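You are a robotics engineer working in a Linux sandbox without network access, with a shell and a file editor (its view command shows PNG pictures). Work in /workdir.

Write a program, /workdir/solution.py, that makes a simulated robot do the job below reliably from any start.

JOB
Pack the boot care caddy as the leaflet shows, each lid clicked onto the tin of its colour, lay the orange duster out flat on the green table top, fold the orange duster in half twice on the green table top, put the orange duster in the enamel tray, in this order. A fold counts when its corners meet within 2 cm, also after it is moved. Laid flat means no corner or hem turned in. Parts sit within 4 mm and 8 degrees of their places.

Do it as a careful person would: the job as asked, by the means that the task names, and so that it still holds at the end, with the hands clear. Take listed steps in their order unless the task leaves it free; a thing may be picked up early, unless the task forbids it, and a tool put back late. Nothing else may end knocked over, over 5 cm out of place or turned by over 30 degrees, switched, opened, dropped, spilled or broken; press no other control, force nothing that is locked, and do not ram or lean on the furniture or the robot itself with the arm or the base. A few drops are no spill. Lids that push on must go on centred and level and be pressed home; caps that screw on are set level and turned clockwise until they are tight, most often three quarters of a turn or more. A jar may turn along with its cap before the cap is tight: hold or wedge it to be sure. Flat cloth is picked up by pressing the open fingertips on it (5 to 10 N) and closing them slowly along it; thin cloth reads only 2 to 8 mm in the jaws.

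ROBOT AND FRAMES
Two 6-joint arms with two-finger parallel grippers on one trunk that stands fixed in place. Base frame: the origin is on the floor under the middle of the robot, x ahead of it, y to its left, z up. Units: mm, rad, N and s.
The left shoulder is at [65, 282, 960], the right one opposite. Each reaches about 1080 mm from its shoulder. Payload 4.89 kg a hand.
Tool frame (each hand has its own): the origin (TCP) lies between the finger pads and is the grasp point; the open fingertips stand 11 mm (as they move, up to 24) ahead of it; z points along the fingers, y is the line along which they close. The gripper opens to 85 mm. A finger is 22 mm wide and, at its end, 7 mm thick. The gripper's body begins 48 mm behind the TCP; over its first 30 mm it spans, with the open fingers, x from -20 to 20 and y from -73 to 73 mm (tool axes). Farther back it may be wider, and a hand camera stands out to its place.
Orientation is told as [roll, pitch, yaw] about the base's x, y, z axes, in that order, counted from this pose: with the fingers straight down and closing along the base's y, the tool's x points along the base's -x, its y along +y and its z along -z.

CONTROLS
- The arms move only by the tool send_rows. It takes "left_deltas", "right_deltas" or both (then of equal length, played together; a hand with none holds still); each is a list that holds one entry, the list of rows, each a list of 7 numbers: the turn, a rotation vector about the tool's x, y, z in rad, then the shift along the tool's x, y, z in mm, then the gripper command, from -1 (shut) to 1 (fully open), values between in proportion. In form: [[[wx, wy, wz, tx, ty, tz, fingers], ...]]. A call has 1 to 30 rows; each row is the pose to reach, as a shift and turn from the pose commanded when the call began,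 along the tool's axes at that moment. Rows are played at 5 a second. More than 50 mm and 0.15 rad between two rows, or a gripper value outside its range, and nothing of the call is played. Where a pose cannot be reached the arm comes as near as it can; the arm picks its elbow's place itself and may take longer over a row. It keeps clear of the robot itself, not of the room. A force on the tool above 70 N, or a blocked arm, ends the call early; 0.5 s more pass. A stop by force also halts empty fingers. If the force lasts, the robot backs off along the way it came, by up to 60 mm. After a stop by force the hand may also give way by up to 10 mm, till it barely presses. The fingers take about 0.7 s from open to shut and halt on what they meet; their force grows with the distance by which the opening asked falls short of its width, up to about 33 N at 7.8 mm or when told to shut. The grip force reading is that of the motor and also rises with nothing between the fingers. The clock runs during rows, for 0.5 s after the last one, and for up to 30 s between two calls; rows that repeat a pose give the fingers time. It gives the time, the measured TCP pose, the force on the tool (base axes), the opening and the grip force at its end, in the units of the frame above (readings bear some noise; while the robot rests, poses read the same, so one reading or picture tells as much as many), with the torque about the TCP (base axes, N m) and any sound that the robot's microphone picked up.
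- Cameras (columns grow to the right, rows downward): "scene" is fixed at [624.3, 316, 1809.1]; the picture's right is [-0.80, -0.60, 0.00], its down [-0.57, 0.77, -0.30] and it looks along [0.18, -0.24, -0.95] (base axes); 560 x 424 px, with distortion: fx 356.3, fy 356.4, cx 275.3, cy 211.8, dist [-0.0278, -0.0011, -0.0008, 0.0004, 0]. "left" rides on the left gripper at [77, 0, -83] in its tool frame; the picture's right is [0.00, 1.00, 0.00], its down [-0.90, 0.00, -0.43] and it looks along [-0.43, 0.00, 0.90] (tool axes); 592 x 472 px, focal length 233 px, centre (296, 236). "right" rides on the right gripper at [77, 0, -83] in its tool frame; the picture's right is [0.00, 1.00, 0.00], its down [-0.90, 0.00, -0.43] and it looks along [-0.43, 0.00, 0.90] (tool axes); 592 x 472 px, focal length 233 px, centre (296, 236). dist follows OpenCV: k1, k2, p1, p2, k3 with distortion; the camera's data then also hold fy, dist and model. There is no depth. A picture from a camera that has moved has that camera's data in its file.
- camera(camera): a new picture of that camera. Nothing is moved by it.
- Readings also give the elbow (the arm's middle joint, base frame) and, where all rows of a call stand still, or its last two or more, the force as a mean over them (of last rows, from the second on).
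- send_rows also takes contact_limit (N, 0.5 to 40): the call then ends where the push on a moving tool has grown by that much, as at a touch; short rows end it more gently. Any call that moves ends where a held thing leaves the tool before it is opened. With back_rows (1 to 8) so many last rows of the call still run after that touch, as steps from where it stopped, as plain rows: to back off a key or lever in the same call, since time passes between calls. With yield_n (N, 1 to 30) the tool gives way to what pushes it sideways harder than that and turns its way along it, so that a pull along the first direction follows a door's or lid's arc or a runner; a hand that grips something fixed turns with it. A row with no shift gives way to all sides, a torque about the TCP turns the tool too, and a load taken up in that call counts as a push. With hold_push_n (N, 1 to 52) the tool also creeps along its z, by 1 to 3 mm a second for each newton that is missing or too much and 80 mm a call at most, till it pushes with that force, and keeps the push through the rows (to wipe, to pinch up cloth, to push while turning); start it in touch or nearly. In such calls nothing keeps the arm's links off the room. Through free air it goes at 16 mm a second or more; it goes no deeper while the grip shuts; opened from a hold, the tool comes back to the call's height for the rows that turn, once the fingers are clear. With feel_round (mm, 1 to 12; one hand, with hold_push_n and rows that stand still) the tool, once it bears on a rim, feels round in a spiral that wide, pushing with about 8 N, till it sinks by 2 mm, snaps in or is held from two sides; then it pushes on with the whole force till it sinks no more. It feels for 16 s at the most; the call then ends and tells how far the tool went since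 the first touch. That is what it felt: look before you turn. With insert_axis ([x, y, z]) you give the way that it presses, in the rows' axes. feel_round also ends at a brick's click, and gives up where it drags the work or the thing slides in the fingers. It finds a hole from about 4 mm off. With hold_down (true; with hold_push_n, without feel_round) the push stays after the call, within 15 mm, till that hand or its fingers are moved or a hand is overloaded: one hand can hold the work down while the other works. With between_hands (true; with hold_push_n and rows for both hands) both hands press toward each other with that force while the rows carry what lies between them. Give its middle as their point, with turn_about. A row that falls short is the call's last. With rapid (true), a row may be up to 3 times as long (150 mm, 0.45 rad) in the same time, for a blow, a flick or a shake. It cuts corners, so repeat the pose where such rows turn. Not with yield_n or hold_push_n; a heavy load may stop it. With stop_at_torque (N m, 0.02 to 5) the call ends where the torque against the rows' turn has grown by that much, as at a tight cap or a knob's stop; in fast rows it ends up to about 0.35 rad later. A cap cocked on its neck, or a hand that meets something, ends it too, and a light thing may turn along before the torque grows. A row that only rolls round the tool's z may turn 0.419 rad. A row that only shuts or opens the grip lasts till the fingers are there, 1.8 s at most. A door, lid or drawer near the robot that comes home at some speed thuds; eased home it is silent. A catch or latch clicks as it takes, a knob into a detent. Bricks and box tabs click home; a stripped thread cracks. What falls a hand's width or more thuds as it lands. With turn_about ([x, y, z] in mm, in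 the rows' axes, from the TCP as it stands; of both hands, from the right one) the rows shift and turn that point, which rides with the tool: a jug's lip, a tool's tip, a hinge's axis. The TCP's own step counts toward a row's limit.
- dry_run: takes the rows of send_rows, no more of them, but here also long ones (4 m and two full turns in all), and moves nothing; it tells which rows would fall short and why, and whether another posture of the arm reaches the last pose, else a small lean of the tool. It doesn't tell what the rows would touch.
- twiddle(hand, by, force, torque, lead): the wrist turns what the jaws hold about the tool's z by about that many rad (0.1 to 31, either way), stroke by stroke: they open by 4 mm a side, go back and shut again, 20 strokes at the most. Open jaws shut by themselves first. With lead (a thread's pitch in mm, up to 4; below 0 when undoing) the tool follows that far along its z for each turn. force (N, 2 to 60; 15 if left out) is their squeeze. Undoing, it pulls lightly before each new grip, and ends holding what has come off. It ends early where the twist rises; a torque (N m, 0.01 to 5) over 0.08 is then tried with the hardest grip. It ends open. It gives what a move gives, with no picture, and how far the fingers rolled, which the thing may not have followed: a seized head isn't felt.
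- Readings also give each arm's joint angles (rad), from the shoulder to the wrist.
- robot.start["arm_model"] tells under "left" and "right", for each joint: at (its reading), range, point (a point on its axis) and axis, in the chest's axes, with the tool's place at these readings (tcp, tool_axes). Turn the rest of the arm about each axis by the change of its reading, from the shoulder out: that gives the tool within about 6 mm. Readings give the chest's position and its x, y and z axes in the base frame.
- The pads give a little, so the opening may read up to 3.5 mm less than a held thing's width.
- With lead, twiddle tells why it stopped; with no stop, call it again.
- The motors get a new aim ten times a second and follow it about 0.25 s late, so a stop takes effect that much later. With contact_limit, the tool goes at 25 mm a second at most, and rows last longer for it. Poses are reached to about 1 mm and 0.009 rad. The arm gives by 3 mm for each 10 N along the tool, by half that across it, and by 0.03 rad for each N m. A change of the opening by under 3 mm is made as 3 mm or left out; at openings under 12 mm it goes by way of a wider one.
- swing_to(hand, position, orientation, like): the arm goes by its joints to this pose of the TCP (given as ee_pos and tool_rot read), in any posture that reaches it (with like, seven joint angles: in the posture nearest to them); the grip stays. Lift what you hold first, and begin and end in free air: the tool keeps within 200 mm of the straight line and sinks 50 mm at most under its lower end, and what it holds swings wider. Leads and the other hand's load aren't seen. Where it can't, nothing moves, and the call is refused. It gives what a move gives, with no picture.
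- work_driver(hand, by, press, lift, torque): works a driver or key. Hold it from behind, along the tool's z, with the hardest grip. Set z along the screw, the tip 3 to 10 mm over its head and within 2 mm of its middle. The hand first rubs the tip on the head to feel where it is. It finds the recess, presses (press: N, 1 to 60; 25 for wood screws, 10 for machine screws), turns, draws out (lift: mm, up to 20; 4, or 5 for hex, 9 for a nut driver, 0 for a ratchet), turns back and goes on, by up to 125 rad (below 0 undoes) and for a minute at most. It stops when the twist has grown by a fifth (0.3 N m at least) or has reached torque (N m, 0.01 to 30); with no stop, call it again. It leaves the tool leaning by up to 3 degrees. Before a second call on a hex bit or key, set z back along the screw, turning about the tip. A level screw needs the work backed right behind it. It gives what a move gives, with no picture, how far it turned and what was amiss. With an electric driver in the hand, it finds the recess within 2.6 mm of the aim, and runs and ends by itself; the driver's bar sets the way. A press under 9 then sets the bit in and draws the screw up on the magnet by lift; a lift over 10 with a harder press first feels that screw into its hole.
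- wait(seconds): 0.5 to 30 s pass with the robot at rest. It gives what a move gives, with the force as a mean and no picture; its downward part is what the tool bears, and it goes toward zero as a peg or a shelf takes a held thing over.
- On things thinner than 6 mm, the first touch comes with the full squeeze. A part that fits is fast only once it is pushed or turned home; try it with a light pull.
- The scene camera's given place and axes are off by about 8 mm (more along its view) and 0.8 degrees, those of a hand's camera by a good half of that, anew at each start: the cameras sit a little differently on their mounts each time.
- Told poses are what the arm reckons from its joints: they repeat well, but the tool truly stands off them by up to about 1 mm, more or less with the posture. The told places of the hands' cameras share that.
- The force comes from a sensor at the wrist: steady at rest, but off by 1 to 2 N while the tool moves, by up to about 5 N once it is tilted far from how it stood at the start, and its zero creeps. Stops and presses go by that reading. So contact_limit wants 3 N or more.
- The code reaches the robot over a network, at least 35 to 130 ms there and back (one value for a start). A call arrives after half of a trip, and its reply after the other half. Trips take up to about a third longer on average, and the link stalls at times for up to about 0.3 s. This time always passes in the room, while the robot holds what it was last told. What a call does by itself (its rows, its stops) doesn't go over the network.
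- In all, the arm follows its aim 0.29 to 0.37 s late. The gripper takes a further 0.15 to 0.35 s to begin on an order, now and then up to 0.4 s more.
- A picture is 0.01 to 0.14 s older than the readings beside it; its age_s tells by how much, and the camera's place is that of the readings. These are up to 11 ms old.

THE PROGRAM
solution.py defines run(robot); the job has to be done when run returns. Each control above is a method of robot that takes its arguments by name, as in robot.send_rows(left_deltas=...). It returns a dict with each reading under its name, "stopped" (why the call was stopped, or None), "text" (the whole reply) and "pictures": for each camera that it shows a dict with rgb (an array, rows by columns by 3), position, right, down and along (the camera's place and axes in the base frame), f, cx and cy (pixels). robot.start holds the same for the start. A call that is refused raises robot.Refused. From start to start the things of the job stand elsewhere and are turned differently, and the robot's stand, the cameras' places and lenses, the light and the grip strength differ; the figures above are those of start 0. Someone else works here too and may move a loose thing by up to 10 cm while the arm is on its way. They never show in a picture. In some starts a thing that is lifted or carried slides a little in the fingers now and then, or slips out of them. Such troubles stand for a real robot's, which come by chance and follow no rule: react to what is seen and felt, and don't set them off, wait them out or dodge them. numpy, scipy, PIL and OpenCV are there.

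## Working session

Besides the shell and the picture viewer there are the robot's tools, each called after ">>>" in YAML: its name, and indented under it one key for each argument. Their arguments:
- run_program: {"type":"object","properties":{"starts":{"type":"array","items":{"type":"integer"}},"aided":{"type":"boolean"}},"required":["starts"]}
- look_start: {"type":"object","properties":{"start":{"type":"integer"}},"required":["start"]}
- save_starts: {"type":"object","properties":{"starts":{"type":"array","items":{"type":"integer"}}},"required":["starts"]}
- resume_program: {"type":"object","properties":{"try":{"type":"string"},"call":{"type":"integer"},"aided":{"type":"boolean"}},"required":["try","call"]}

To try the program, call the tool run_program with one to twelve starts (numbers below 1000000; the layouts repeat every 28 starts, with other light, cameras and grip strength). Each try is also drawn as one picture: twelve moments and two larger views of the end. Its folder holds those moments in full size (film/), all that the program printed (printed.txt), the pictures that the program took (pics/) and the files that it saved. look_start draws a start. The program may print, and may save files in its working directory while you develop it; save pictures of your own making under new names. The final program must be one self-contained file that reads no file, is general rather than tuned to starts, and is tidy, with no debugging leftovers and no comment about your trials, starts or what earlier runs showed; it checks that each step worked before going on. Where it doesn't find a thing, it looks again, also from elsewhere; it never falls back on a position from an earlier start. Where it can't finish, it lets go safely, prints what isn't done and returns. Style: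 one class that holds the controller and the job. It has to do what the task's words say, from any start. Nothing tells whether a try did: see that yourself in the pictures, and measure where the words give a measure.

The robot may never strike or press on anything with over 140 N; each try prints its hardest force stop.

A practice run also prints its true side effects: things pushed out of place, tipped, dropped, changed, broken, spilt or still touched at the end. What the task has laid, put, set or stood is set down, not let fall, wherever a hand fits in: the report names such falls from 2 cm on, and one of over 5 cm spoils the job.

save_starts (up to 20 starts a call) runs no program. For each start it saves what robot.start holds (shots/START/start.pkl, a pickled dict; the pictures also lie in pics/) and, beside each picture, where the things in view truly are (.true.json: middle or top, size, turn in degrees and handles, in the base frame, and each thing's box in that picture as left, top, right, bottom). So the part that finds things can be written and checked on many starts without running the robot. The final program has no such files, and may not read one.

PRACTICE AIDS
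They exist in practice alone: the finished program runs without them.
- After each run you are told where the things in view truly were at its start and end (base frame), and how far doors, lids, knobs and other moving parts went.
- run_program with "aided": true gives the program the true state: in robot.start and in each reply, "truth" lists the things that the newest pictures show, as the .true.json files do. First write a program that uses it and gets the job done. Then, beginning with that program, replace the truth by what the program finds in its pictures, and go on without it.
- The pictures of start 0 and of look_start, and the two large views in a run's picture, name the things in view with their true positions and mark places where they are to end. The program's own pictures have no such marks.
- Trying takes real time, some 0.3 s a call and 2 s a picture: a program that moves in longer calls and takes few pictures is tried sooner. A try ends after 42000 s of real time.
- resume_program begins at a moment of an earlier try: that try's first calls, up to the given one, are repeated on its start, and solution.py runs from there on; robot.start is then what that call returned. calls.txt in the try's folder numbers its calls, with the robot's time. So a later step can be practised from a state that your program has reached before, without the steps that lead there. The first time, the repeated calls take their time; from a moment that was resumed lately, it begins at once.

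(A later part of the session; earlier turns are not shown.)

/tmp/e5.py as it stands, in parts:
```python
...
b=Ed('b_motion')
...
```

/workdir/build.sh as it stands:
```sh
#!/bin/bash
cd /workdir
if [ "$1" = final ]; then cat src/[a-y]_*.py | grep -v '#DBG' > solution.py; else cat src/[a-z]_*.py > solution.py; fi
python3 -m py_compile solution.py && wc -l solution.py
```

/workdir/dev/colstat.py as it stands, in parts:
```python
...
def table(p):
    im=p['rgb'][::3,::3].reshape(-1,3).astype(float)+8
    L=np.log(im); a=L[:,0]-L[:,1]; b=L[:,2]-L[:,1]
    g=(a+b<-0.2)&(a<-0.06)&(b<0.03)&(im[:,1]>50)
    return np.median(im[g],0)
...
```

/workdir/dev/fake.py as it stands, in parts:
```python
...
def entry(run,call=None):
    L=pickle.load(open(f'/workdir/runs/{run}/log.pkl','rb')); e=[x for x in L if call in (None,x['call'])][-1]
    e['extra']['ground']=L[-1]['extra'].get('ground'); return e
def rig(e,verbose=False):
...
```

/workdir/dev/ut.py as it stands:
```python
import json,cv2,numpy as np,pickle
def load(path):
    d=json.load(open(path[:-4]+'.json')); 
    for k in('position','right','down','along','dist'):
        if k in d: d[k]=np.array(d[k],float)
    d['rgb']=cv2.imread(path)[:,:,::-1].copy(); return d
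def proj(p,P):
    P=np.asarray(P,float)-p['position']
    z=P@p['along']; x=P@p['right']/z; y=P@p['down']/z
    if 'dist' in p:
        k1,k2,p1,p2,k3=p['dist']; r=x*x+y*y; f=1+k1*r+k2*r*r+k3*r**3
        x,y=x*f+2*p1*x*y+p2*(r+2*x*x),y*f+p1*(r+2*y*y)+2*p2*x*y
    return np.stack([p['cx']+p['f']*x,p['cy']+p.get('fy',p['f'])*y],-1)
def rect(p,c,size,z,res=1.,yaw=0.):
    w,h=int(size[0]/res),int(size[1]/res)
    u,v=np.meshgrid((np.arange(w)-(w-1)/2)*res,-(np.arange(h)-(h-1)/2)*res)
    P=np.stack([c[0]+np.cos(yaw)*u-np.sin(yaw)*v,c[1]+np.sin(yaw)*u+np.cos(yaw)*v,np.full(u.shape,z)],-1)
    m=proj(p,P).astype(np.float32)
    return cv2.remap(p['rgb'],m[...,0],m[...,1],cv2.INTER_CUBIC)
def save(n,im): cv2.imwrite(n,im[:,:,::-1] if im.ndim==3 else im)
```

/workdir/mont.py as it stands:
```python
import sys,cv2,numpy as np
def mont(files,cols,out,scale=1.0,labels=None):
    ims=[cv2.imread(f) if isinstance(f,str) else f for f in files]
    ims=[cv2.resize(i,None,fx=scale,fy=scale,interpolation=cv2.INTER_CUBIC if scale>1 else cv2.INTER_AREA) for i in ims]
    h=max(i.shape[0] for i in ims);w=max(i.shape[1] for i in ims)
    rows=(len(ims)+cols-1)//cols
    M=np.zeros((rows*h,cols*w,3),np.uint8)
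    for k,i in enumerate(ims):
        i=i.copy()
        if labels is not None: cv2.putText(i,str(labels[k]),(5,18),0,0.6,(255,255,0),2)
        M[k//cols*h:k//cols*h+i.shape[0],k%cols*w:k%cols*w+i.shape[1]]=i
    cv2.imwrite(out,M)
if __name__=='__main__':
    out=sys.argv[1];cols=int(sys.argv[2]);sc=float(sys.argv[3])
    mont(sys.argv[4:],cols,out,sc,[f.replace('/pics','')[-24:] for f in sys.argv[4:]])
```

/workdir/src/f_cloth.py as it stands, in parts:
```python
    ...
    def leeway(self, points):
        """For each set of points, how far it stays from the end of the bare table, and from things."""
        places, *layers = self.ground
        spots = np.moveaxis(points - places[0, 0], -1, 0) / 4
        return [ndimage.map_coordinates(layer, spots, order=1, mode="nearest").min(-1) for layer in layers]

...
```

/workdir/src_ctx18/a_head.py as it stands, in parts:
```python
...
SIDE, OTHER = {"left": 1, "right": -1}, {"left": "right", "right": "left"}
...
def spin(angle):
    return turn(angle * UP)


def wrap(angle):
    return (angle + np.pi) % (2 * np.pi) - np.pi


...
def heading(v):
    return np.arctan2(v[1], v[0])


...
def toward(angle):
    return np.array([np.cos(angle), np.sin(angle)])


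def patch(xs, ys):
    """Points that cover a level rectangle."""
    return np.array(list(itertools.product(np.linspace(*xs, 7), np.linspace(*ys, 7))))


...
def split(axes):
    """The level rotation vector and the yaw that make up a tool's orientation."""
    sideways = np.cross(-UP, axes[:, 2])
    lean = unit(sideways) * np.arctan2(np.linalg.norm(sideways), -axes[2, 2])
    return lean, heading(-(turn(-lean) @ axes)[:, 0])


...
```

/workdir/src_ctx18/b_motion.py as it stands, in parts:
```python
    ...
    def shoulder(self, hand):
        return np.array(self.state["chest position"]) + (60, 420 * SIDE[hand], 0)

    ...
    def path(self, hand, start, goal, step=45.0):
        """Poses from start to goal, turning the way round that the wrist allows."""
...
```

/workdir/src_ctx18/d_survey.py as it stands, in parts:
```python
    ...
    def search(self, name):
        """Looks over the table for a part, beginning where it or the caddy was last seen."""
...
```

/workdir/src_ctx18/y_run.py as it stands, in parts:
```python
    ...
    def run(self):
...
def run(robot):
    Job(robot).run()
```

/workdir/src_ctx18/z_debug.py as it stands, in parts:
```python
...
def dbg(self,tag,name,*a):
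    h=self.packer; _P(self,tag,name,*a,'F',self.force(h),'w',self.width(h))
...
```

```bash
cd /workdir && cat > dev/t96.py <<'E'
import re,glob,sys,numpy as np
for d in sorted(glob.glob('runs/*')):
    n=int(d.split('/')[1][:3])
    if n<int(sys.argv[1]): continue
    try: L=[l for l in open(d+'/dbg.txt') if 'TRAY' not in l]
    except: continue
    e=None;k=0
    for i,l in enumerate(L):
        m=re.search(r' edge ([-\d.]+) ([-\d.]+)',l)
        if m: e=float(m[1]),np.radians(float(m[2]))
        m=re.search(r' site ([-\d.e]+) \[ *([-\d]+) +([-\d]+) *\] ([-\d.]+)',l)
        if m and e:
            k+=1
            a=np.array([np.cos(e[1]),np.sin(e[1])]); p=np.array([float(m[2]),float(m[3])]); h=np.radians(float(m[4])); u=np.array([np.cos(h),np.sin(h)])
            c=next((x for x in L[i:] if 'CLOTH' in x),'')
            z=re.search(r'\[\[.*\]\]',c); C=np.array(eval(z[0])) if z else np.zeros((4,3))
            print(d[5:],k,f'cost {float(m[1]):5.0f} end {p@a-e[0]:4.0f} mid {(p-150*u)@a-e[0]:4.0f} tail {(p-280*u)@a-e[0]:4.0f} start {(p-400*u)@a-e[0]:4.0f} | lowest {C[:,2].min()-740:5.0f} nearest {(C[:,:2]@a-e[0]).min():5.0f}')
E
python3 dev/t96.py 80
```

```text
087_start364 1 cost    21 end  222 mid  153 tail   92 start   37 | lowest     1 nearest    63
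087_start368 1 cost     3 end  138 mid  112 tail   90 start   69 | lowest     1 nearest    62
087_start371 1 cost     3 end  110 mid   97 tail   86 start   76 | lowest     1 nearest    54
087_start374 1 cost     5 end  200 mid  142 tail   93 start   47 | lowest     1 nearest    39
087_start377 1 cost    17 end  218 mid  154 tail   99 start   49 | lowest     2 nearest    67
087_start380 1 cost     4 end  370 mid  220 tail   90 start  -30 | lowest     1 nearest   117
087_start380 2 cost     4 end  370 mid  220 tail   90 start  -30 | lowest     1 nearest   114
087_start380 3 cost     4 end  370 mid  220 tail   90 start  -30 | lowest     1 nearest   178
087_start383 1 cost    25 end  305 mid  199 tail  107 start   22 | lowest     1 nearest   106
087_start383 2 cost     1 end   48 mid   74 tail   97 start  118 | lowest     6 nearest    16
087_start386 1 cost    16 end  137 mid  111 tail   88 start   67 | lowest     1 nearest    46
087_start390 1 cost    13 end  372 mid  222 tail   93 start  -27 | lowest     1 nearest   124
087_start390 2 cost    13 end  372 mid  222 tail   93 start  -27 | lowest     8 nearest   213
087_start390 3 cost    13 end  372 mid  222 tail   93 start  -27 | lowest     2 nearest    51
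087_start393 1 cost     6 end  219 mid  155 tail  100 start   50 | lowest     1 nearest   114
087_start395 1 cost    17 end  242 mid  167 tail  102 start   42 | lowest     1 nearest    90
087_start395 2 cost     0 end   50 mid   76 tail   99 start  119 | lowest   -47 nearest   -20
087_start395 3 cost     0 end   50 mid   76 tail   99 start  119 | lowest     1 nearest    35
087_start398 1 cost     6 end  221 mid  158 tail  103 start   52 | lowest     1 nearest    52
087_start398 2 cost     6 end  221 mid  158 tail  103 start   52 | lowest     1 nearest    76
087_start398 3 cost     0 end   48 mid   74 tail   96 start  117 | lowest     1 nearest     5
094_start400 1 cost     9 end  217 mid  154 tail   99 start   48 | lowest     1 nearest   102
094_start401 1 cost     8 end  218 mid  154 tail   99 start   48 | lowest     1 nearest    72
094_start401 2 cost     8 end  218 mid  154 tail   99 start   48 | lowest     1 nearest   132
094_start403 1 cost     9 end  242 mid  167 tail  102 start   42 | lowest     1 nearest    95
094_start405 1 cost    17 end  242 mid  167 tail  102 start   42 | lowest     2 nearest   145
094_start405 2 cost     0 end   45 mid   71 tail   94 start  115 | lowest     1 nearest    27
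094_start407 1 cost     7 end  107 mid   94 tail   82 start   72 | lowest     1 nearest     4
094_start408 1 cost     4 end  376 mid  226 tail   96 start  -24 | lowest     1 nearest   150
094_start408 2 cost     4 end  376 mid  226 tail   96 start  -24 | lowest     1 nearest   189
094_start410 1 cost     7 end  166 mid  128 tail   94 start   63 | lowest     2 nearest    73
094_start412 1 cost     7 end  106 mid   93 tail   82 start   71 | lowest    -9 nearest   -54
094_start412 2 cost     0 end   49 mid   75 tail   97 start  118 | lowest     1 nearest    15
094_start416 1 cost     7 end  221 mid  157 tail  102 start   52 | lowest     1 nearest    93
094_start418 1 cost    13 end  375 mid  228 tail  100 start  -19 | lowest     1 nearest   137
094_start419 1 cost     2 end   81 mid   81 tail   81 start   81 | lowest     5 nearest    47
095_start329 1 cost     6 end  217 mid  154 tail   99 start   48 | lowest     1 nearest    48
095_start329 2 cost     6 end  217 mid  154 tail   99 start   48 | lowest     1 nearest   125
095_start329 3 cost     6 end  217 mid  154 tail   99 start   48 | lowest     2 nearest   121
095_start329 4 cost     6 end  217 mid  154 tail   99 start   48 | lowest     1 nearest   124
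095_start329 5 cost     0 end   29 mid   67 tail  101 start  132 | lowest   -84 nearest    -6
095_start329 6 cost     0 end   29 mid   67 tail  101 start  132 | lowest   -99 nearest   -42
095_start329 7 cost     0 end   29 mid   67 tail  101 start  132 | lowest     1 nearest     3
095_start418 1 cost    13 end  375 mid  226 tail   96 start  -23 | lowest     1 nearest   121
095_start419 1 cost     2 end  113 mid   99 tail   88 start   78 | lowest     1 nearest    25
095_start420 1 cost    20 end  218 mid  155 tail  100 start   49 | lowest     1 nearest    64
095_start420 2 cost     0 end   52 mid   78 tail  101 start  122 | lowest     1 nearest    54
095_start421 1 cost     5 end  194 mid  143 tail   99 start   58 | lowest     1 nearest    89
095_start422 1 cost    10 end  242 mid  167 tail  102 start   42 | lowest     1 nearest    94
095_start423 1 cost    17 end  242 mid  167 tail  102 start   42 | lowest     1 nearest    77
095_start424 1 cost     2 end  132 mid  100 tail   73 start   47 | lowest     1 nearest    44
095_start425 1 cost    15 end  243 mid  168 tail  103 start   43 | lowest     2 nearest    74
095_start425 2 cost    15 end  243 mid  168 tail  103 start   43 | lowest     1 nearest   106
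095_start426 1 cost     5 end  107 mid   94 tail   83 start   72 | lowest     1 nearest    33
095_start427 1 cost     2 end  111 mid   97 tail   86 start   76 | lowest     1 nearest    70
095_start427 2 cost     2 end  111 mid   97 tail   86 start   76 | lowest     1 nearest    62
095_start427 3 cost     2 end  111 mid   97 tail   86 start   76 | lowest     1 nearest     4
095_start436 1 cost     4 end  374 mid  224 tail   94 start  -26 | lowest     1 nearest   146
095_start436 2 cost     4 end  374 mid  224 tail   94 start  -26 | lowest     1 nearest   314
100_start435 1 cost     8 end  221 mid  158 tail  103 start   52 | lowest     4 nearest   126
100_start439 1 cost    25 end  309 mid  203 tail  111 start   26 | lowest     1 nearest    69
100_start439 2 cost     1 end   48 mid   74 tail   97 start  117 | lowest     1 nearest    21
100_start441 1 cost     6 end  218 mid  155 tail  100 start   49 | lowest     1 nearest    79
100_start441 2 cost     0 end   45 mid   71 tail   94 start  115 | lowest     3 nearest   -13
100_start441 3 cost     0 end   45 mid   71 tail   94 start  115 | lowest     1 nearest   -21
100_start441 4 cost     0 end   45 mid   71 tail   94 start  115 | lowest     1 nearest    25
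100_start443 1 cost     8 end  217 mid  154 tail   99 start   48 | lowest     1 nearest    63
100_start444 1 cost     7 end  223 mid  159 tail  104 start   54 | lowest     1 nearest    48
100_start445 1 cost     2 end   79 mid   79 tail   79 start   79 | lowest     1 nearest    24
100_start445 2 cost     0 end   46 mid   72 tail   95 start  116 | lowest     1 nearest    37
100_start445 3 cost     2 end   79 mid   79 tail   79 start   79 | lowest     1 nearest   -36
100_start445 4 cost     2 end   79 mid   79 tail   79 start   79 | lowest     4 nearest     7
100_start446 1 cost    13 end  372 mid  222 tail   93 start  -27 | lowest     1 nearest   153
100_start464 1 cost     4 end  374 mid  224 tail   95 start  -25 | lowest     1 nearest   168
110_start505 1 cost     5 end  108 mid   95 tail   83 start   73 | lowest     2 nearest    25
110_start506 1 cost    10 end  221 mid  152 tail   92 start   37 | lowest     2 nearest    91
110_start508 1 cost     2 end  112 mid   98 tail   87 start   77 | lowest     1 nearest    13
110_start508 2 cost     2 end  112 mid   98 tail   87 start   77 | lowest     1 nearest    76
110_start508 3 cost     0 end   52 mid   78 tail  101 start  122 | lowest    13 nearest    -7
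110_start508 4 cost     2 end  112 mid   98 tail   87 start   77 | lowest     1 nearest    11
110_start508 5 cost     0 end   52 mid   78 tail  101 start  122 | lowest     6 nearest    48
110_start510 1 cost     5 end   77 mid   77 tail   77 start   77 | lowest     1 nearest    29
110_start512 1 cost     9 end  242 mid  167 tail  102 start   42 | lowest     1 nearest    79
110_start514 1 cost     4 end   78 mid   78 tail   78 start   78 | lowest     1 nearest    -0
110_start514 2 cost     4 end   78 mid   78 tail   78 start   78 | lowest     2 nearest    36
110_start515 1 cost     9 end  219 mid  155 tail  101 start   50 | lowest     1 nearest    86
110_start517 1 cost    18 end  221 mid  158 tail  103 start   52 | lowest     1 nearest   101
110_start517 2 cost     0 end   49 mid   75 tail   97 start  118 | lowest  -194 nearest   -60
110_start518 1 cost    23 end  242 mid  167 tail  102 start   42 | lowest     1 nearest   118
110_start520 1 cost     5 end  378 mid  228 tail   98 start  -22 | lowest     1 nearest   160
```

```bash
cd /workdir && cat dev/fake.py; cat dev/t95.py
```

```text
from off import *
class Fake:
    class Refused(Exception): pass
    def __init__(s,e):
        s.p={h:e['hands'][h][:2] for h in SIDE}; s.w={h:85. for h in SIDE}; s.rows=0; s.calls=0; s.gap=1e9; s.reach=0; s.start=s.read()
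    def read(s):
        o={'chest position':[0,0,960.],'text':'','stopped':None,'pictures':{}}
        for h in SIDE:
            o[h+'_ee_pos']=s.p[h][0]; o[h+'_tool_rot']=Rotation.from_matrix(s.p[h][1]@DOWNWARD).as_euler('xyz'); o[h+'_width']=max(s.w[h],2.2); o[h+'_contact_force']=[0,0,0]
        return o
    def send_rows(s,**k):
        s.calls+=1; tr={}
        for h in SIDE:
            if h+'_deltas' not in k: continue
            P,A=s.p[h]; rows=k[h+'_deltas'][0]; tr[h]=[]
            for n,r in enumerate(rows):
                q=P+A@r[3:6],A@turn(r[:3])
                d,a=np.linalg.norm(q[0]-s.p[h][0]),Rotation.from_matrix(q[1].T@s.p[h][1]).magnitude()
                if d>50 or a>0.15: raise s.Refused(f'{h} row {n+1} {d:.0f} {a:.2f}')
                s.p[h]=q; s.w[h]=(r[6]+1)*42.5; tr[h].append(q)
                if not s.j.reaches(h,q,-3): s.bad.add((h,s.calls,int(round(s.j.posture(h,q)[0],-1)),*np.round(s.j.posture(h,q)[2:],1).tolist()))
        s.rows+=len(rows)
        s.gap=min(s.gap,min(s.j.gap({**s.p,**{h:t[n] for h,t in tr.items()}}) for n in range(len(rows))))
        return s.read()
def ground(j):
    pl=j.grid((700,0),900,4); loc=pl@j.table.axes[:2,:2]
    bare=np.all((loc>j.table.low)&(loc<j.table.high),-1)
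    for n in (CADDY,TRAY):
        p,a=j.things[n]; bare&=distance_to(shape_of(n),(np.dstack([pl,0*bare+TABLE+9])-p)@a)>0
    clear=bare|(loc[...,1]<j.table.low[1]+12)&(loc[...,1]>j.table.low[1]-200)
    j.ground=pl,*(4*(ndimage.distance_transform_edt(f)-ndimage.distance_transform_edt(~f)) for f in (bare,clear))
def entry(run,call=None):
    L=pickle.load(open(f'/workdir/runs/{run}/log.pkl','rb')); e=[x for x in L if call in (None,x['call'])][-1]
    e['extra']['ground']=L[-1]['extra'].get('ground'); return e
def rig(e,verbose=False):
    f=Fake(e); j=Job(f); f.j=j; f.bad=set()
    j.mount=dict(e['mount']); j.things=dict(e['things']); j.calibrated=set(j.mount); j.packed=list(e['packed']); j.table=e['table']; j.table_colour=dict(e['colour'])
    j.bench=e['extra']['bench']; j.duster=e['extra']['duster']; j.ground=e['extra'].get('ground')
    j.bench.facing=snap(heading(j.bench.centre),heading(j.bench.ahead)); j.bench.askew=wrap(heading(j.bench.edge)-heading(j.bench.ahead))
    if j.ground is None: ground(j)
    for n in('dbg2','dbg_cloth','dbg_spots','dbg_hang','dbg_round','dbg_raw','P'): setattr(j,n,lambda *a:None)
    if verbose: j.P=lambda *a:print('   ',*a)
    j.look=lambda c:None
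    return j,f,None
def sheet(centre,depth,width,yaw):
    c=np.array([(-1,-1),(1,-1),(1,1),(-1,1),(-1,-1)])*(depth/2,width/2)@spin(yaw)[:2,:2].T+centre
    rim=np.concatenate([np.linspace(a,b,int(np.linalg.norm(b-a)),endpoint=False) for a,b in zip(c,c[1:])])
    return SimpleNamespace(rim=rim,area=depth*width,cut=False,view=None,centre=np.array(centre,float))
def trial(name,j,f,fn):
    f.rows=f.calls=0; f.gap=1e9; f.bad=set(); t=time.time()
    try: fn(); r='ok'
    except (RuntimeError,Fake.Refused) as x:
        import traceback; r=f'FAIL {x} {[q.name for q in traceback.extract_tb(x.__traceback__)][2:]}'
    print(f'{name}: {r} time {f.rows*.2+f.calls*.65:.0f}s gap {f.gap:.0f} cpu {time.time()-t:.1f} {sorted(f.bad)[:4] or ""}')
import sys; sys.path.insert(0,'/workdir/dev')
from fake import *
from multiprocessing import Pool
def one(run):
    try: e=entry(run); j,f,_=rig(e)
    except Exception as x: return f'{run} no state {x!r}'
    b=j.bench; a=heading(b.ahead); j.dbg_peek=lambda *a:None; out=[run[-3:]]
    s=sheet(b.centre,300,300,a); s.view=SimpleNamespace(camera='left')
    def home():
        f.p={h:(at(j.shoulder(h)+(400,0,0),TABLE+290),tool_axes(0)) for h in SIDE}; f.w={h:85. for h in SIDE}; j.state.update(f.read()); j.opening=dict(f.w)
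    for hand in SIDE:
        home(); j.dazzled={OTHER[hand]}; j.duster=s.centre; j.silhouette=lambda *a:s; j.see_duster(); p0=j.pose(hand); j.silhouette=lambda *a:None
        s.view.camera=hand; s.view.axes=p0[1]@CAM; f.bad=set(); f.gap=1e9; Job.curled_corners(j,s); P,R=j.pose(hand); eye=P+R@LENS
        q=(np.c_[s.rim,np.full(len(s.rim),TABLE)]-eye)@(R@CAM); px=q[:,:2]/q[:,2:]*233+(296,236)
        out.append(f'{hand[0]} base {np.linalg.norm((eye-p0[0]-p0[1]@LENS)[:2]):.0f} x{px[:,0].min():.0f}-{px[:,0].max():.0f} y{px[:,1].min():.0f}-{px[:,1].max():.0f} g{f.gap:.0f}{"BAD"*bool(f.bad)}')
    j.dazzled=set()
    for k in range(4):
        home(); j.duster=s.centre; j.silhouette=lambda *a:s; j.see_duster(); j.silhouette=lambda *a:None; s.view.camera='left'; s.view.axes=j.pose('left')[1]@CAM; Job.curled_corners(j,s)
        j.tried=[]; j.curled_corners=lambda s:[a+(2*k+1)*np.pi/4]; f.bad=set(); f.gap=1e9; got=[]
        j.press=lambda h,*a:got.append((np.linalg.norm(j.tip(h)[:2]-s.centre),j.room(j.pose(h),0.,j.things),np.degrees(np.arccos(-j.pose(h)[1][2,2]-1e-9))))
        try: j.iron(s); out.append('r%.0f room%.0f t%.0f'%got[0]+f' g{f.gap:.0f}{"BAD"*bool(f.bad)}')
        except Exception as x: out.append('FAIL '+str(x)[:20])
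    return ' | '.join(out)
R={}
for d in sorted(glob.glob('/workdir/runs/087*')+glob.glob('/workdir/runs/09[45]_start4*')+glob.glob('/workdir/runs/100*')): R[int(d.split('start')[1])%28]=d.split('/')[-1]
for l in Pool(2).imap(one,[R[k] for k in sorted(R)]): print(l,flush=True)
```

```bash
cd /workdir && cat dev/off.py | head -30; cat > dev/t97.py <<'E'
import sys; sys.path.insert(0,'/workdir/dev')
from fake import *
from multiprocessing import Pool
def site(self,hand,W,D):
    lying,passing,hands,facing=patch((-340, -200), (-50, 50)), patch((-440, 30), (-100, 100)),{hand: [(0, 0), (-400, 0)], OTHER[hand]: [(-280, 0)]}, SIDE[hand] * 1.3
    places, bare, _ = self.ground
    origins = places[(bare > 30) & (np.linalg.norm(places, axis=-1) < 1050)][::3]
    best = None; b=self.bench
    for yaw in heading(self.table.axes[:, 0]) + np.radians(np.arange(0, 360, 5)):
        askew = abs(wrap(yaw - facing - heading(origins.T)))
        near, askew = origins[askew < 0.8], askew[askew < 0.8]
        if not len(near): continue
        def placed(points): return near[:, None] + np.array(points) @ spin(yaw)[:2, :2].T
        cost = 25 * askew ** 2
        R=self.leeway(placed(passing))[1],self.leeway(placed(lying))[0]
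        for room, enough in zip(R,(20,30)):
            cost += 0.5 * np.maximum(enough - room, 0) + 3 * np.maximum(10 - room, 0)
        cost+=W*np.maximum(D-(placed([(-100,0)])[:,0]-b.edge)@b.ahead,0)
        F=0
        for h, points in hands.items():
            far = np.linalg.norm(placed(points) - self.shoulder(h)[:2], axis=-1); F=np.maximum(F,far.max(1))
            cost += (np.maximum(abs(far - 620) - 180, 0) ** 2).sum(1) / 1200
        k=cost.argmin()
        if best is None or cost.min() < best[0]: best = cost.min(), near[k], toward(yaw),R[0][k],R[1][k],F[k],askew[k]
    c,p,u,r0,r1,F,ask=best
    return f'c{c:3.0f} e{(p-b.edge)@b.ahead:3.0f} t{(p-280*u-b.edge)@b.ahead:3.0f} r{r0:3.0f}/{r1:2.0f} f{F:3.0f} a{ask:.1f}'
def one(run):
    try: e=entry(run); j,f,_=rig(e)
    except Exception as x: return f'{run} no state {x!r}'
    return '\n'.join(f'{int(run.split("start")[1])%28:2} {h[0]} '+' | '.join(site(j,h,*w) for w in ((0,0),(.3,150),(.5,170))) for h in SIDE)
R={}
for d in sorted(glob.glob('/workdir/runs/087*')+glob.glob('/workdir/runs/09[45]_start[34]*')+glob.glob('/workdir/runs/100*')+glob.glob('/workdir/runs/110*')): R[int(d.split('start')[1])%28]=d.split('/')[-1]
for l in Pool(2).imap(one,[R[k] for k in sorted(R)]): print(l,flush=True)
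E
./build.sh; python3 dev/t97.py
```

```text
import sys,json,pickle,glob,time,numpy as np,cv2
sys.path.insert(0,'/workdir/dev'); sys.path.insert(0,'/workdir')
from ut import load
from mont import mont
np.set_printoptions(precision=2,suppress=True,linewidth=200)
src=''.join(open(f).read() for f in sorted(glob.glob('/workdir/src/[a-y]_*.py')))
exec(compile(src,'sol','exec'),globals())
NAMES={'boot care caddy':'wooden caddy','black polish tin':'black tin','red polish tin':'red tin','green polish tin':'green tin','black tin lid':'black lid','red tin lid':'red lid','green tin lid':'green lid','black shoe brush':'black brush','yellow shoe brush':'yellow brush','leather oil bottle':'oil bottle'}
def truth(s):
    T={}
    for c in ['scene','left','right']:
        for t in json.load(open(f'/workdir/shots/{s}/pics/000_{c}.true.json'))['things']: T[NAMES.get(t['name'],t['name'])]=t
    return T
CAM=np.array([[0,1,0],[-0.9024,0,-0.4309],[-0.4309,0,0.9024]]).T
def blank():
    j=Job.__new__(Job); j.table_colour={}; j.mount={}; j.things={}; j.table=None; j.calibrated=set(); j.dbg_hand=lambda *a:None; j.dbg_caddy=lambda *a:None; j.packed=[]; j.packer='left'; j.state={'chest position':[0,0,960.]}; return j
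def getview(j,path,width=85):
    p=load(path); cam=path[:-4].split('_')[-1]
    A=np.array([p['right'],p['down'],p['along']]).T; R=A@CAM.T; pos=p['position']-R@LENS
    j.pose=lambda h:(pos,R); j.width=lambda h:width
    return j.prepare(cam,p)
def draw(j,view,fits,scale=1,mask=True):
    im=np.ascontiguousarray(np.asarray(view.lens['rgb'])[:,:,::-1]); im=cv2.resize(im,None,fx=scale,fy=scale,interpolation=cv2.INTER_CUBIC)
    if mask:
        cs,_=cv2.findContours(cv2.resize((view.free<.5).astype(np.uint8),None,fx=scale,fy=scale),cv2.RETR_LIST,cv2.CHAIN_APPROX_SIMPLE); cv2.drawContours(im,cs,-1,(255,0,255),1)
    for n,f in fits.items():
        if f is None: continue
        px=(j.project(view,f.pose[0]+f.local@f.pose[1].T)+.5)*scale-.5
        for q in px: cv2.circle(im,tuple(np.round(q*16).astype(int)),8,(255,255,0),-1,cv2.LINE_AA,4)
        cv2.putText(im,f'{n} {f.support:.2f}',tuple((px.mean(0)+[-30,-15*scale]).astype(int)),0,.4,(0,0,255),1)
2682 solution.py
 0 l c  0 e 52 t101 r 31/37 f803 a0.1 | c  2 e160 t136 r 29/80 f822 a0.2 | c  3 e180 t156 r 27/99 f836 a0.2
 0 r c 20 e218 t100 r 20/28 f943 a0.2 | c 20 e218 t100 r 20/28 f943 a0.2 | c 20 e218 t100 r 20/28 f943 a0.2
 1 l c  0 e 29 t101 r 50/34 f805 a0.0 | c  6 e153 t129 r 21/75 f865 a0.1 | c 16 e165 t141 r 10/87 f866 a0.1
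 1 r c  5 e108 t 83 r 24/30 f876 a0.1 | c  5 e196 t100 r 22/34 f864 a0.3 | c  6 e220 t101 r 23/33 f855 a0.4
 2 l c  0 e 46 t 95 r 69/33 f803 a0.0 | c  3 e158 t134 r 21/81 f844 a0.2 | c 11 e170 t146 r 15/93 f863 a0.2
 2 r c 10 e218 t100 r 23/31 f898 a0.3 | c 10 e218 t100 r 23/31 f898 a0.3 | c 10 e218 t100 r 23/31 f898 a0.3
 3 l c  0 e 50 t 98 r 27/37 f804 a0.0 | c  5 e142 t166 r 19/107 f854 a0.1 | c 15 e142 t166 r 19/107 f854 a0.1
 3 r c 17 e242 t102 r 20/31 f918 a0.3 | c 17 e242 t102 r 20/31 f918 a0.3 | c 17 e242 t102 r 20/31 f918 a0.3
 4 l c  0 e 52 t101 r 25/38 f802 a0.0 | c  2 e160 t136 r 34/81 f822 a0.2 | c  3 e180 t156 r 20/95 f836 a0.2
 4 r c  2 e112 t 87 r 21/32 f848 a0.1 | c  5 e196 t100 r 26/32 f856 a0.3 | c  5 e220 t101 r 24/31 f841 a0.4
 5 l c  0 e 46 t 94 r 31/33 f805 a0.0 | c  7 e130 t130 r 21/81 f825 a0.2 | c 20 e138 t138 r 15/89 f829 a0.2
 5 r c 15 e243 t103 r 18/32 f904 a0.3 | c 15 e243 t103 r 18/32 f904 a0.3 | c 15 e243 t103 r 18/32 f904 a0.3
 6 l c  0 e 46 t 94 r 73/33 f806 a0.0 | c  2 e158 t133 r 22/81 f822 a0.2 | c  6 e210 t114 r 16/49 f840 a0.3
 6 r c  5 e 77 t 77 r 22/30 f880 a0.0 | c  6 e217 t 99 r 30/31 f859 a0.3 | c  6 e217 t 99 r 30/31 f859 a0.3
 7 l c  0 e 30 t102 r 41/35 f807 a0.0 | c  2 e158 t133 r 20/80 f816 a0.2 | c  9 e158 t158 r 20/102 f838 a0.2
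 7 r c  2 e111 t 86 r 20/33 f849 a0.1 | c  5 e194 t 99 r 26/33 f857 a0.3 | c  5 e218 t100 r 24/32 f842 a0.4
 8 l c  0 e 46 t 94 r 77/33 f805 a0.0 | c  2 e162 t137 r 20/84 f827 a0.2 | c  4 e178 t153 r 21/100 f852 a0.2
 8 r c  9 e242 t102 r 20/31 f876 a0.4 | c  9 e242 t102 r 20/31 f876 a0.4 | c  9 e242 t102 r 20/31 f876 a0.4
 9 l c  0 e 48 t 97 r 65/33 f805 a0.0 | c  2 e168 t119 r 23/61 f815 a0.3 | c  3 e188 t139 r 24/79 f835 a0.3
 9 r c  8 e218 t 99 r 24/29 f881 a0.3 | c  8 e218 t 99 r 24/29 f881 a0.3 | c  8 e218 t 99 r 24/29 f881 a0.3
10 l c  0 e 45 t 94 r 73/33 f805 a0.0 | c  3 e177 t105 r 20/43 f820 a0.3 | c  7 e185 t137 r 20/79 f878 a0.2
10 r c  4 e 78 t 78 r 20/30 f869 a0.0 | c  5 e218 t 99 r 24/31 f845 a0.4 | c  5 e218 t 99 r 24/31 f845 a0.4
11 l c  0 e 46 t 94 r 65/33 f803 a0.0 | c  2 e150 t150 r 26/101 f836 a0.2 | c  8 e190 t141 r 13/83 f861 a0.2
11 r c  9 e219 t101 r 23/32 f887 a0.3 | c  9 e219 t101 r 23/32 f887 a0.3 | c  9 e219 t101 r 23/32 f887 a0.3
13 l c  0 e 49 t 97 r 38/33 f804 a0.0 | c  2 e161 t136 r 24/80 f818 a0.2 | c  5 e185 t136 r 19/76 f827 a0.3
13 r c 18 e221 t103 r 23/31 f935 a0.2 | c 18 e221 t103 r 23/31 f935 a0.2 | c 18 e221 t103 r 23/31 f935 a0.2
14 l c  0 e 45 t 94 r 21/33 f800 a0.1 | c  7 e129 t154 r 20/99 f848 a0.1 | c 18 e133 t158 r 21/103 f866 a0.1
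14 r c 23 e242 t102 r 14/31 f931 a0.3 | c 23 e242 t102 r 14/31 f931 a0.3 | c 23 e242 t102 r 14/31 f931 a0.3
15 l c  0 e 49 t 97 r 61/35 f804 a0.0 | c  3 e161 t136 r 19/84 f854 a0.2 | c 12 e169 t144 r 14/92 f858 a0.2
15 r c  8 e221 t103 r 23/32 f880 a0.3 | c  8 e221 t103 r 23/32 f880 a0.3 | c  8 e221 t103 r 23/32 f880 a0.3
16 l c  5 e378 t 98 r 20/36 f840 a0.4 | c  5 e378 t 98 r 20/36 f840 a0.4 | c  5 e378 t 98 r 20/36 f840 a0.4
16 r c 12 e 30 t170 r 17/89 f840 a0.6 | c 26 e122 t195 r 22/91 f917 a0.8 | c 33 e158 t207 r 22/85 f942 a0.8
18 l c  0 e 48 t 97 r 66/33 f805 a0.0 | c  3 e156 t132 r 20/79 f835 a0.2 | c 12 e168 t144 r 11/91 f842 a0.2
18 r c  7 e166 t 94 r 22/30 f884 a0.2 | c  8 e190 t 94 r 27/30 f885 a0.2 | c  8 e218 t100 r 25/31 f882 a0.3
19 l c  1 e 48 t 97 r 23/33 f826 a0.1 | c  5 e156 t132 r 18/78 f841 a0.3 | c  6 e188 t164 r 19/109 f864 a0.3
19 r c 25 e309 t111 r 24/33 f925 a0.5 | c 25 e309 t111 r 24/33 f925 a0.5 | c 25 e309 t111 r 24/33 f925 a0.5
20 l c  0 e 49 t 97 r 65/35 f806 a0.0 | c  2 e169 t120 r 28/63 f823 a0.3 | c  3 e189 t140 r 19/83 f833 a0.3
20 r c  7 e106 t 82 r 20/30 f890 a0.0 | c  8 e218 t100 r 27/32 f881 a0.3 | c  8 e218 t100 r 27/32 f881 a0.3
21 l c  0 e 45 t 94 r 65/33 f800 a0.0 | c  2 e169 t121 r 28/63 f831 a0.2 | c  6 e181 t133 r 18/75 f835 a0.3
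21 r c  6 e218 t100 r 23/32 f860 a0.3 | c  6 e218 t100 r 23/32 f860 a0.3 | c  6 e218 t100 r 23/32 f860 a0.3
094_start414 no state AttributeError("'NoneType' object has no attribute 'centre'")
23 l c  0 e 45 t 93 r 61/33 f800 a0.0 | c  3 e149 t149 r 21/98 f853 a0.1 | c 13 e153 t177 r 19/103 f895 a0.0
23 r c  8 e217 t 99 r 23/31 f880 a0.3 | c  8 e217 t 99 r 23/31 f880 a0.3 | c  8 e217 t 99 r 23/31 f880 a0.3
24 l c  0 e 29 t101 r 41/35 f806 a0.0 | c  2 e169 t121 r 24/63 f820 a0.3 | c  3 e189 t141 r 26/83 f838 a0.3
24 r c  7 e223 t104 r 23/36 f869 a0.3 | c  7 e223 t104 r 23/36 f869 a0.3 | c  7 e223 t104 r 23/36 f869 a0.3
25 l c  0 e 46 t 95 r 69/33 f803 a0.0 | c  2 e158 t134 r 21/80 f831 a0.2 | c  8 e187 t138 r 20/79 f888 a0.2
25 r c  2 e 79 t 79 r 22/30 f852 a0.1 | c  5 e191 t 95 r 23/29 f854 a0.3 | c  5 e219 t101 r 27/31 f848 a0.4
26 l c 13 e372 t 93 r 20/29 f895 a0.4 | c 13 e372 t 93 r 20/29 f895 a0.4 | c 13 e372 t 93 r 20/29 f895 a0.4
26 r c 20 e 36 t132 r 20/57 f889 a0.7 | c 39 e132 t180 r 20/87 f965 a0.8 | c 49 e144 t192 r 13/75 f973 a0.8
27 l c  0 e 48 t 97 r 27/33 f813 a0.0 | c  3 e148 t148 r 20/70 f842 a0.1 | c 13 e148 t148 r 20/70 f842 a0.1
27 r c  2 e113 t 88 r 20/33 f846 a0.1 | c  4 e176 t104 r 29/40 f851 a0.3 | c  4 e204 t109 r 30/41 f845 a0.3
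```

```bash
cd /workdir && cat src/b_motion.py
```

```text
    def __init__(self, robot):
        self.robot = robot
        self.state = dict(robot.start)
        self.opening = {hand: 85.0 for hand in SIDE}
        self.table_colour, self.mount, self.calibrated = {}, {}, set()
        self.dazzled = {camera for camera, picture in self.state["pictures"].items()
                        if (np.min(picture["rgb"], 2) > 245).mean() > 0.25}
        self.heard = []
        self.things, self.packed = {}, []
        self.table = None
        self.packer = "left"
        self.pinched = {}
        self.largest, self.tried = 0.0, []
        self.ground = self.bench = self.duster = None
        self.lifts, self.misses, self.fumbles, self.loose = itertools.count(), 0, 0, 0.0

    # ---------------------------------------------------------------- moving

    def pose(self, hand):
        axes = Rotation.from_euler("xyz", self.state[hand + "_tool_rot"]).as_matrix() @ DOWNWARD
        return np.array(self.state[hand + "_ee_pos"], float), axes

    def width(self, hand):
        return float(np.clip(self.state[hand + "_width"], 0, 85))

    def force(self, hand):
        return np.array(self.state[hand + "_contact_force"], float)

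    def shoulder(self, hand):
        return np.array(self.state["chest position"]) + (60, 420 * SIDE[hand], 0)

    def posture(self, hand, pose):
        """The stretch from shoulder to wrist, the arm's heading and the wrist's roll and bend for a tool pose."""
        position, axes = pose
        x, y, z = position - 242 * axes[:, 2] - self.shoulder(hand)
        radius = np.sqrt(max(x * x + y * y - 133.5 ** 2, 1))
        bearing = np.arctan2(y, x) + SIDE[hand] * np.arctan2(133.5, radius)
        cos, sin = np.cos(bearing), np.sin(bearing)
        link = axes.T @ (-sin, cos, 0)
        link = np.array([-link[1], link[0], 0]) / max(np.hypot(link[0], link[1]), 1e-6)
        offset = 100 * axes @ link
        out = offset[0] * cos + offset[1] * sin
        reach = np.hypot(radius - out, z - offset[2])
        forearm = np.arccos(np.clip((reach ** 2 + 392 ** 2 - 425 ** 2) / (2 * 392 * reach), -1, 1))
        bend = np.arctan2(radius - out, z - offset[2]) + forearm + np.arctan2(offset[2], out)
        return reach, bearing, np.arctan2(link[1], -link[0]), bend

    def reaches(self, hand, pose, margin=0):
        """Tells whether a pose is within the joints' ranges and keeps the hand off its own forearm."""
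        reach, bearing, roll, bend = self.posture(hand, pose)
        outward = SIDE[hand] * pose[1][:, 2] @ spin(bearing)[:, 1]
        return 170 < reach < 811 - margin and abs(roll) < 2.75 and bend < 4.68 and outward < 0.82

    def limbs(self, hand, pose):
        """Balls that cover the forearm, wrist and hand at a tool pose, as centres and radii."""
        position, axes = pose
        bearing = spin(self.posture(hand, pose)[1])
        inward = -SIDE[hand] * bearing[:, 1]
        link = unit(np.cross(axes[:, 2], bearing[:, 1])) * np.sign(-axes[2, 2])
        third = position - 242 * axes[:, 2]
        second = third - 100 * link
        first = second - 127 * inward
        span = first - self.shoulder(hand)
        length = min(np.linalg.norm(span), 816)
        along = (length ** 2 + 425 ** 2 - 392 ** 2) / (2 * length)
        elbow = (self.shoulder(hand) + along * unit(span)
                 + np.sqrt(max(425 ** 2 - along ** 2, 0)) * np.cross(unit(span), bearing[:, 1]))
        pieces = [(elbow, first, 46), (first - 20 * inward, second, 48), (second - 20 * link, third, 48),
                  (third - 20 * axes[:, 2], position - 80 * axes[:, 2], 48),
                  (position + axes @ (0, -35, -40), position + axes @ (0, 35, -40), 25),
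                  (position + axes @ (40, 0, -110), position + axes @ LENS, 32)]
        return (np.concatenate([np.linspace(a, b, 8) for a, b, _ in pieces]),
                np.repeat([radius for *_, radius in pieces], 8))

    def gap(self, poses):
        """The room between the two arms at these tool poses; a hand without one stays where it is."""
        (left, left_radii), (right, right_radii) = (self.limbs(hand, poses.get(hand) or self.pose(hand))
                                                    for hand in SIDE)
        return (np.linalg.norm(left[:, None] - right, axis=-1) - left_radii[:, None] - right_radii).min()

    def passable(self, tracks):
        """Tells whether the arms keep clear of each other along these tracks."""
        least = min(12, self.gap({}) - 3)
        return all(self.gap({hand: row[:2] for hand, row in zip(tracks, rows)}) >= least
                   for rows in zip(*tracks.values()))

    def dodge(self, hand, track):
        """A free hand's track, bent round the other arm where it is high enough; it ends as near to its goal as it
        can."""
        rows = [(*self.pose(hand), track[0][2])] + track
        for size, angle in itertools.product((45, 90, 160, 260), (0, 0.8, -0.8, 1.6, -1.6, 2.4, -2.4)):
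            offset = at(size * toward(SIDE[hand] * (np.pi / 2 + angle)), 0)
            poses = self.route(hand, [(position + ramp(position[2] - TABLE, 45, 130) * offset, axes)
                                      for position, axes, _ in rows], 49)
            if self.passable({hand: poses}) and all(
                    pose[0][2] < TABLE + 50 or not self.table or self.room(pose, 85, self.things) > 0
                                                    for pose in poses):
                back = self.path(hand, poses[-1], track[-1][:2], 25)
                poses += itertools.takewhile(lambda pose: self.gap({hand: pose}) > 16, back)
                self.P('dodge', hand, size, angle, poses[-1][0] - track[-1][0])  #DBG
                return [(*pose, track[-1][2]) for pose in poses + poses[-1:] * 2]
        raise RuntimeError("the arms would meet")

    def path(self, hand, start, goal, step=45.0):
        """Poses from start to goal, turning the way round that the wrist allows."""
        (lean0, yaw0), (lean1, yaw1) = split(start[1]), split(goal[1])
        (bearing0, roll0), (bearing1, roll1) = self.posture(hand, start)[1:3], self.posture(hand, goal)[1:3]
        likely = wrap(bearing1 - bearing0) - (roll1 - roll0)
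        swing = likely + wrap(yaw1 - yaw0 - likely)
        count = int(max(np.linalg.norm(goal[0] - start[0]) / step,
                        np.hypot(swing, np.linalg.norm(lean1 - lean0)) / 0.135)) + 1
        poses = []
        for share in np.arange(1, count + 1) / count:
            position = start[0] + share * (goal[0] - start[0])
            axes = turn(lean0 + share * (lean1 - lean0)) @ tool_axes(yaw0 + share * swing)
            poses.append((position, axes))
        return poses

    def within_reach(self, hand, pose):
        """The pose, drawn toward the shoulder as far as the arm needs."""
        inward = unit((self.shoulder(hand) - pose[0]) * (1, 1, 0))
        for _ in range(3):
            pose = pose[0] + inward * max(self.posture(hand, pose)[0] - 812, 0), pose[1]
        return pose

    def subdivide(self, tracks):
        """The tracks, with rows put in wherever a step is longer than the robot takes."""
        fine = {hand: [(*self.pose(hand), None)] for hand in tracks}
        for rows in zip(*tracks.values()):
            steps = [(*done[-1][:2], row[0] - done[-1][0], Rotation.from_matrix(row[1] @ done[-1][1].T).as_rotvec(),
                      row[2])
                     for done, row in zip(fine.values(), rows)]
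            count = 1 + int(max(max(np.linalg.norm(step[2]) / 49.5, np.linalg.norm(step[3]) / 0.147) for step in steps))
            for done, (position, axes, shift, twist, opening) in zip(fine.values(), steps):
                done += [(position + share * shift, turn(share * twist) @ axes, opening)
                         for share in np.arange(1, count + 1) / count]
        return {hand: track[1:] for hand, track in fine.items()}

    def play(self, tracks, **options):
        """Plays each hand's list of (position, axes, opening); tells why it stopped early, if it did.
        It goes on where only cloth that was not meant to be held has left the fingers."""
        count = max(map(len, tracks.values()))
        tracks = self.subdivide({hand: track + track[-1:] * (count - len(track)) for hand, track in tracks.items()})
        if not self.passable(tracks):
            if options or any(hand in self.pinched for hand in tracks):
                raise RuntimeError("the arms would meet")
            return any([self.play({hand: self.dodge(hand, track)}) for hand, track in tracks.items()])
        origins, count = {hand: self.pose(hand) for hand in SIDE}, max(map(len, tracks.values()))
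        for first in range(0, count, 30):
            deltas = {}
            for hand, track in tracks.items():
                rows, (origin, frame) = track[first:first + 30], origins[hand]
                deltas[hand + "_deltas"] = [[[*Rotation.from_matrix(frame.T @ axes).as_rotvec().tolist(),
                                              *((position - origin) @ frame).tolist(), 2 * opening / 85 - 1]
                                             for position, axes, opening in rows]]
                origins[hand], self.opening[hand] = rows[-1][:2], rows[-1][2]
            self.state.update(self.robot.send_rows(**deltas, **options))
            self.heard += [line for line in self.state["text"].splitlines() if line.startswith("heard")]
            brushed = re.search(r"row (\d+).*left the tool", self.state["text"])
            if brushed and self.bench and not self.pinched and first + int(brushed[1]) < count:
                return self.play({hand: track[first + int(brushed[1]):] for hand, track in tracks.items()}, **options)
            if self.state["stopped"]:
                break
        return self.state["stopped"]

    def route(self, hand, goals, step=45.0):
        poses = [self.pose(hand)]
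        for goal in goals:
            poses += self.path(hand, poses[-1], goal, step)
        rows = poses[:1]
        for pose in poses[1:]:
            rows += self.path(hand, rows[-1], self.within_reach(hand, pose), 49.0)
        return rows[1:]

    def move(self, hand, *goals, opening=None, step=45.0, settle=0, **options):
        opening = self.opening[hand] if opening is None else float(opening)
        track = [(*pose, opening) for pose in self.route(hand, goals, step)]
        return self.play({hand: track + track[-1:] * settle}, **options)

    def grip(self, hand, opening, rows=2):
        return self.play({hand: [(*self.pose(hand), float(opening))] * rows})

    def travel(self, hand, goal, height, **options):
        """Goes to a pose with the TCP no lower than height while it moves sideways."""
        here = self.pose(hand)
        goals = [raised(here, height - here[0][2])] if here[0][2] < height - 2 else []
        goals += [raised(goal, height - goal[0][2])] if goal[0][2] < height - 2 else []
        return self.move(hand, *goals, goal, **options)

    def press(self, hand, force, rows, **options):
        """Pushes straight down with this force."""
        position, axes = self.pose(hand)
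        return self.play({hand: [(position, axes, self.opening[hand])] * rows},
                         hold_push_n=force, insert_axis=(-UP @ axes).tolist(), **options)

    def park(self, hand):
        """Takes a hand out of the way, high up in front of its own shoulder."""
        place = at(self.shoulder(hand) + (400, 0, 0), TABLE + 290)
        if np.linalg.norm(self.pose(hand)[0] - place) > 20:
            self.travel(hand, (place, tool_axes(0)), TABLE + 160)

    def clearance(self, points, things):
        """How far points are from these things and from the leaflets behind the table."""
        gaps = [self.table.back - 35 + 0.25 * (points[:, 2] - TABLE) - points @ self.table.axes[:, 1]]
        gaps += [distance_to(shape_of(name), (points - position) @ axes, name == TRAY)
                 for name, (position, axes) in things.items()]
        return np.min(gaps, 0)

    def arm_room(self, hand, pose):
        """How far the forearm and the wrist stay from the table and all that stands on it."""
        centres, radii = self.limbs(hand, pose)
        return (np.minimum(self.clearance(centres, self.things), centres[:, 2] - TABLE) - radii)[:29].min()

    def room(self, pose, opening, things):
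        """How much room the hand has at a pose."""
        hulls = hand_hulls(opening)
        local = np.concatenate([((hull[:, None] + hull) / 2)[np.triu_indices(len(hull))] for hull in hulls] + [[LENS]])
        near = {name: place for name, place in things.items()
                if np.linalg.norm(place[0][:2] - pose[0][:2]) < 130 + SIZE[shape_of(name)][0]}
        gaps = self.clearance(pose[0] + local @ pose[1].T, near)
        return min(gaps[:-1].min(), gaps[-1] - 30)
```

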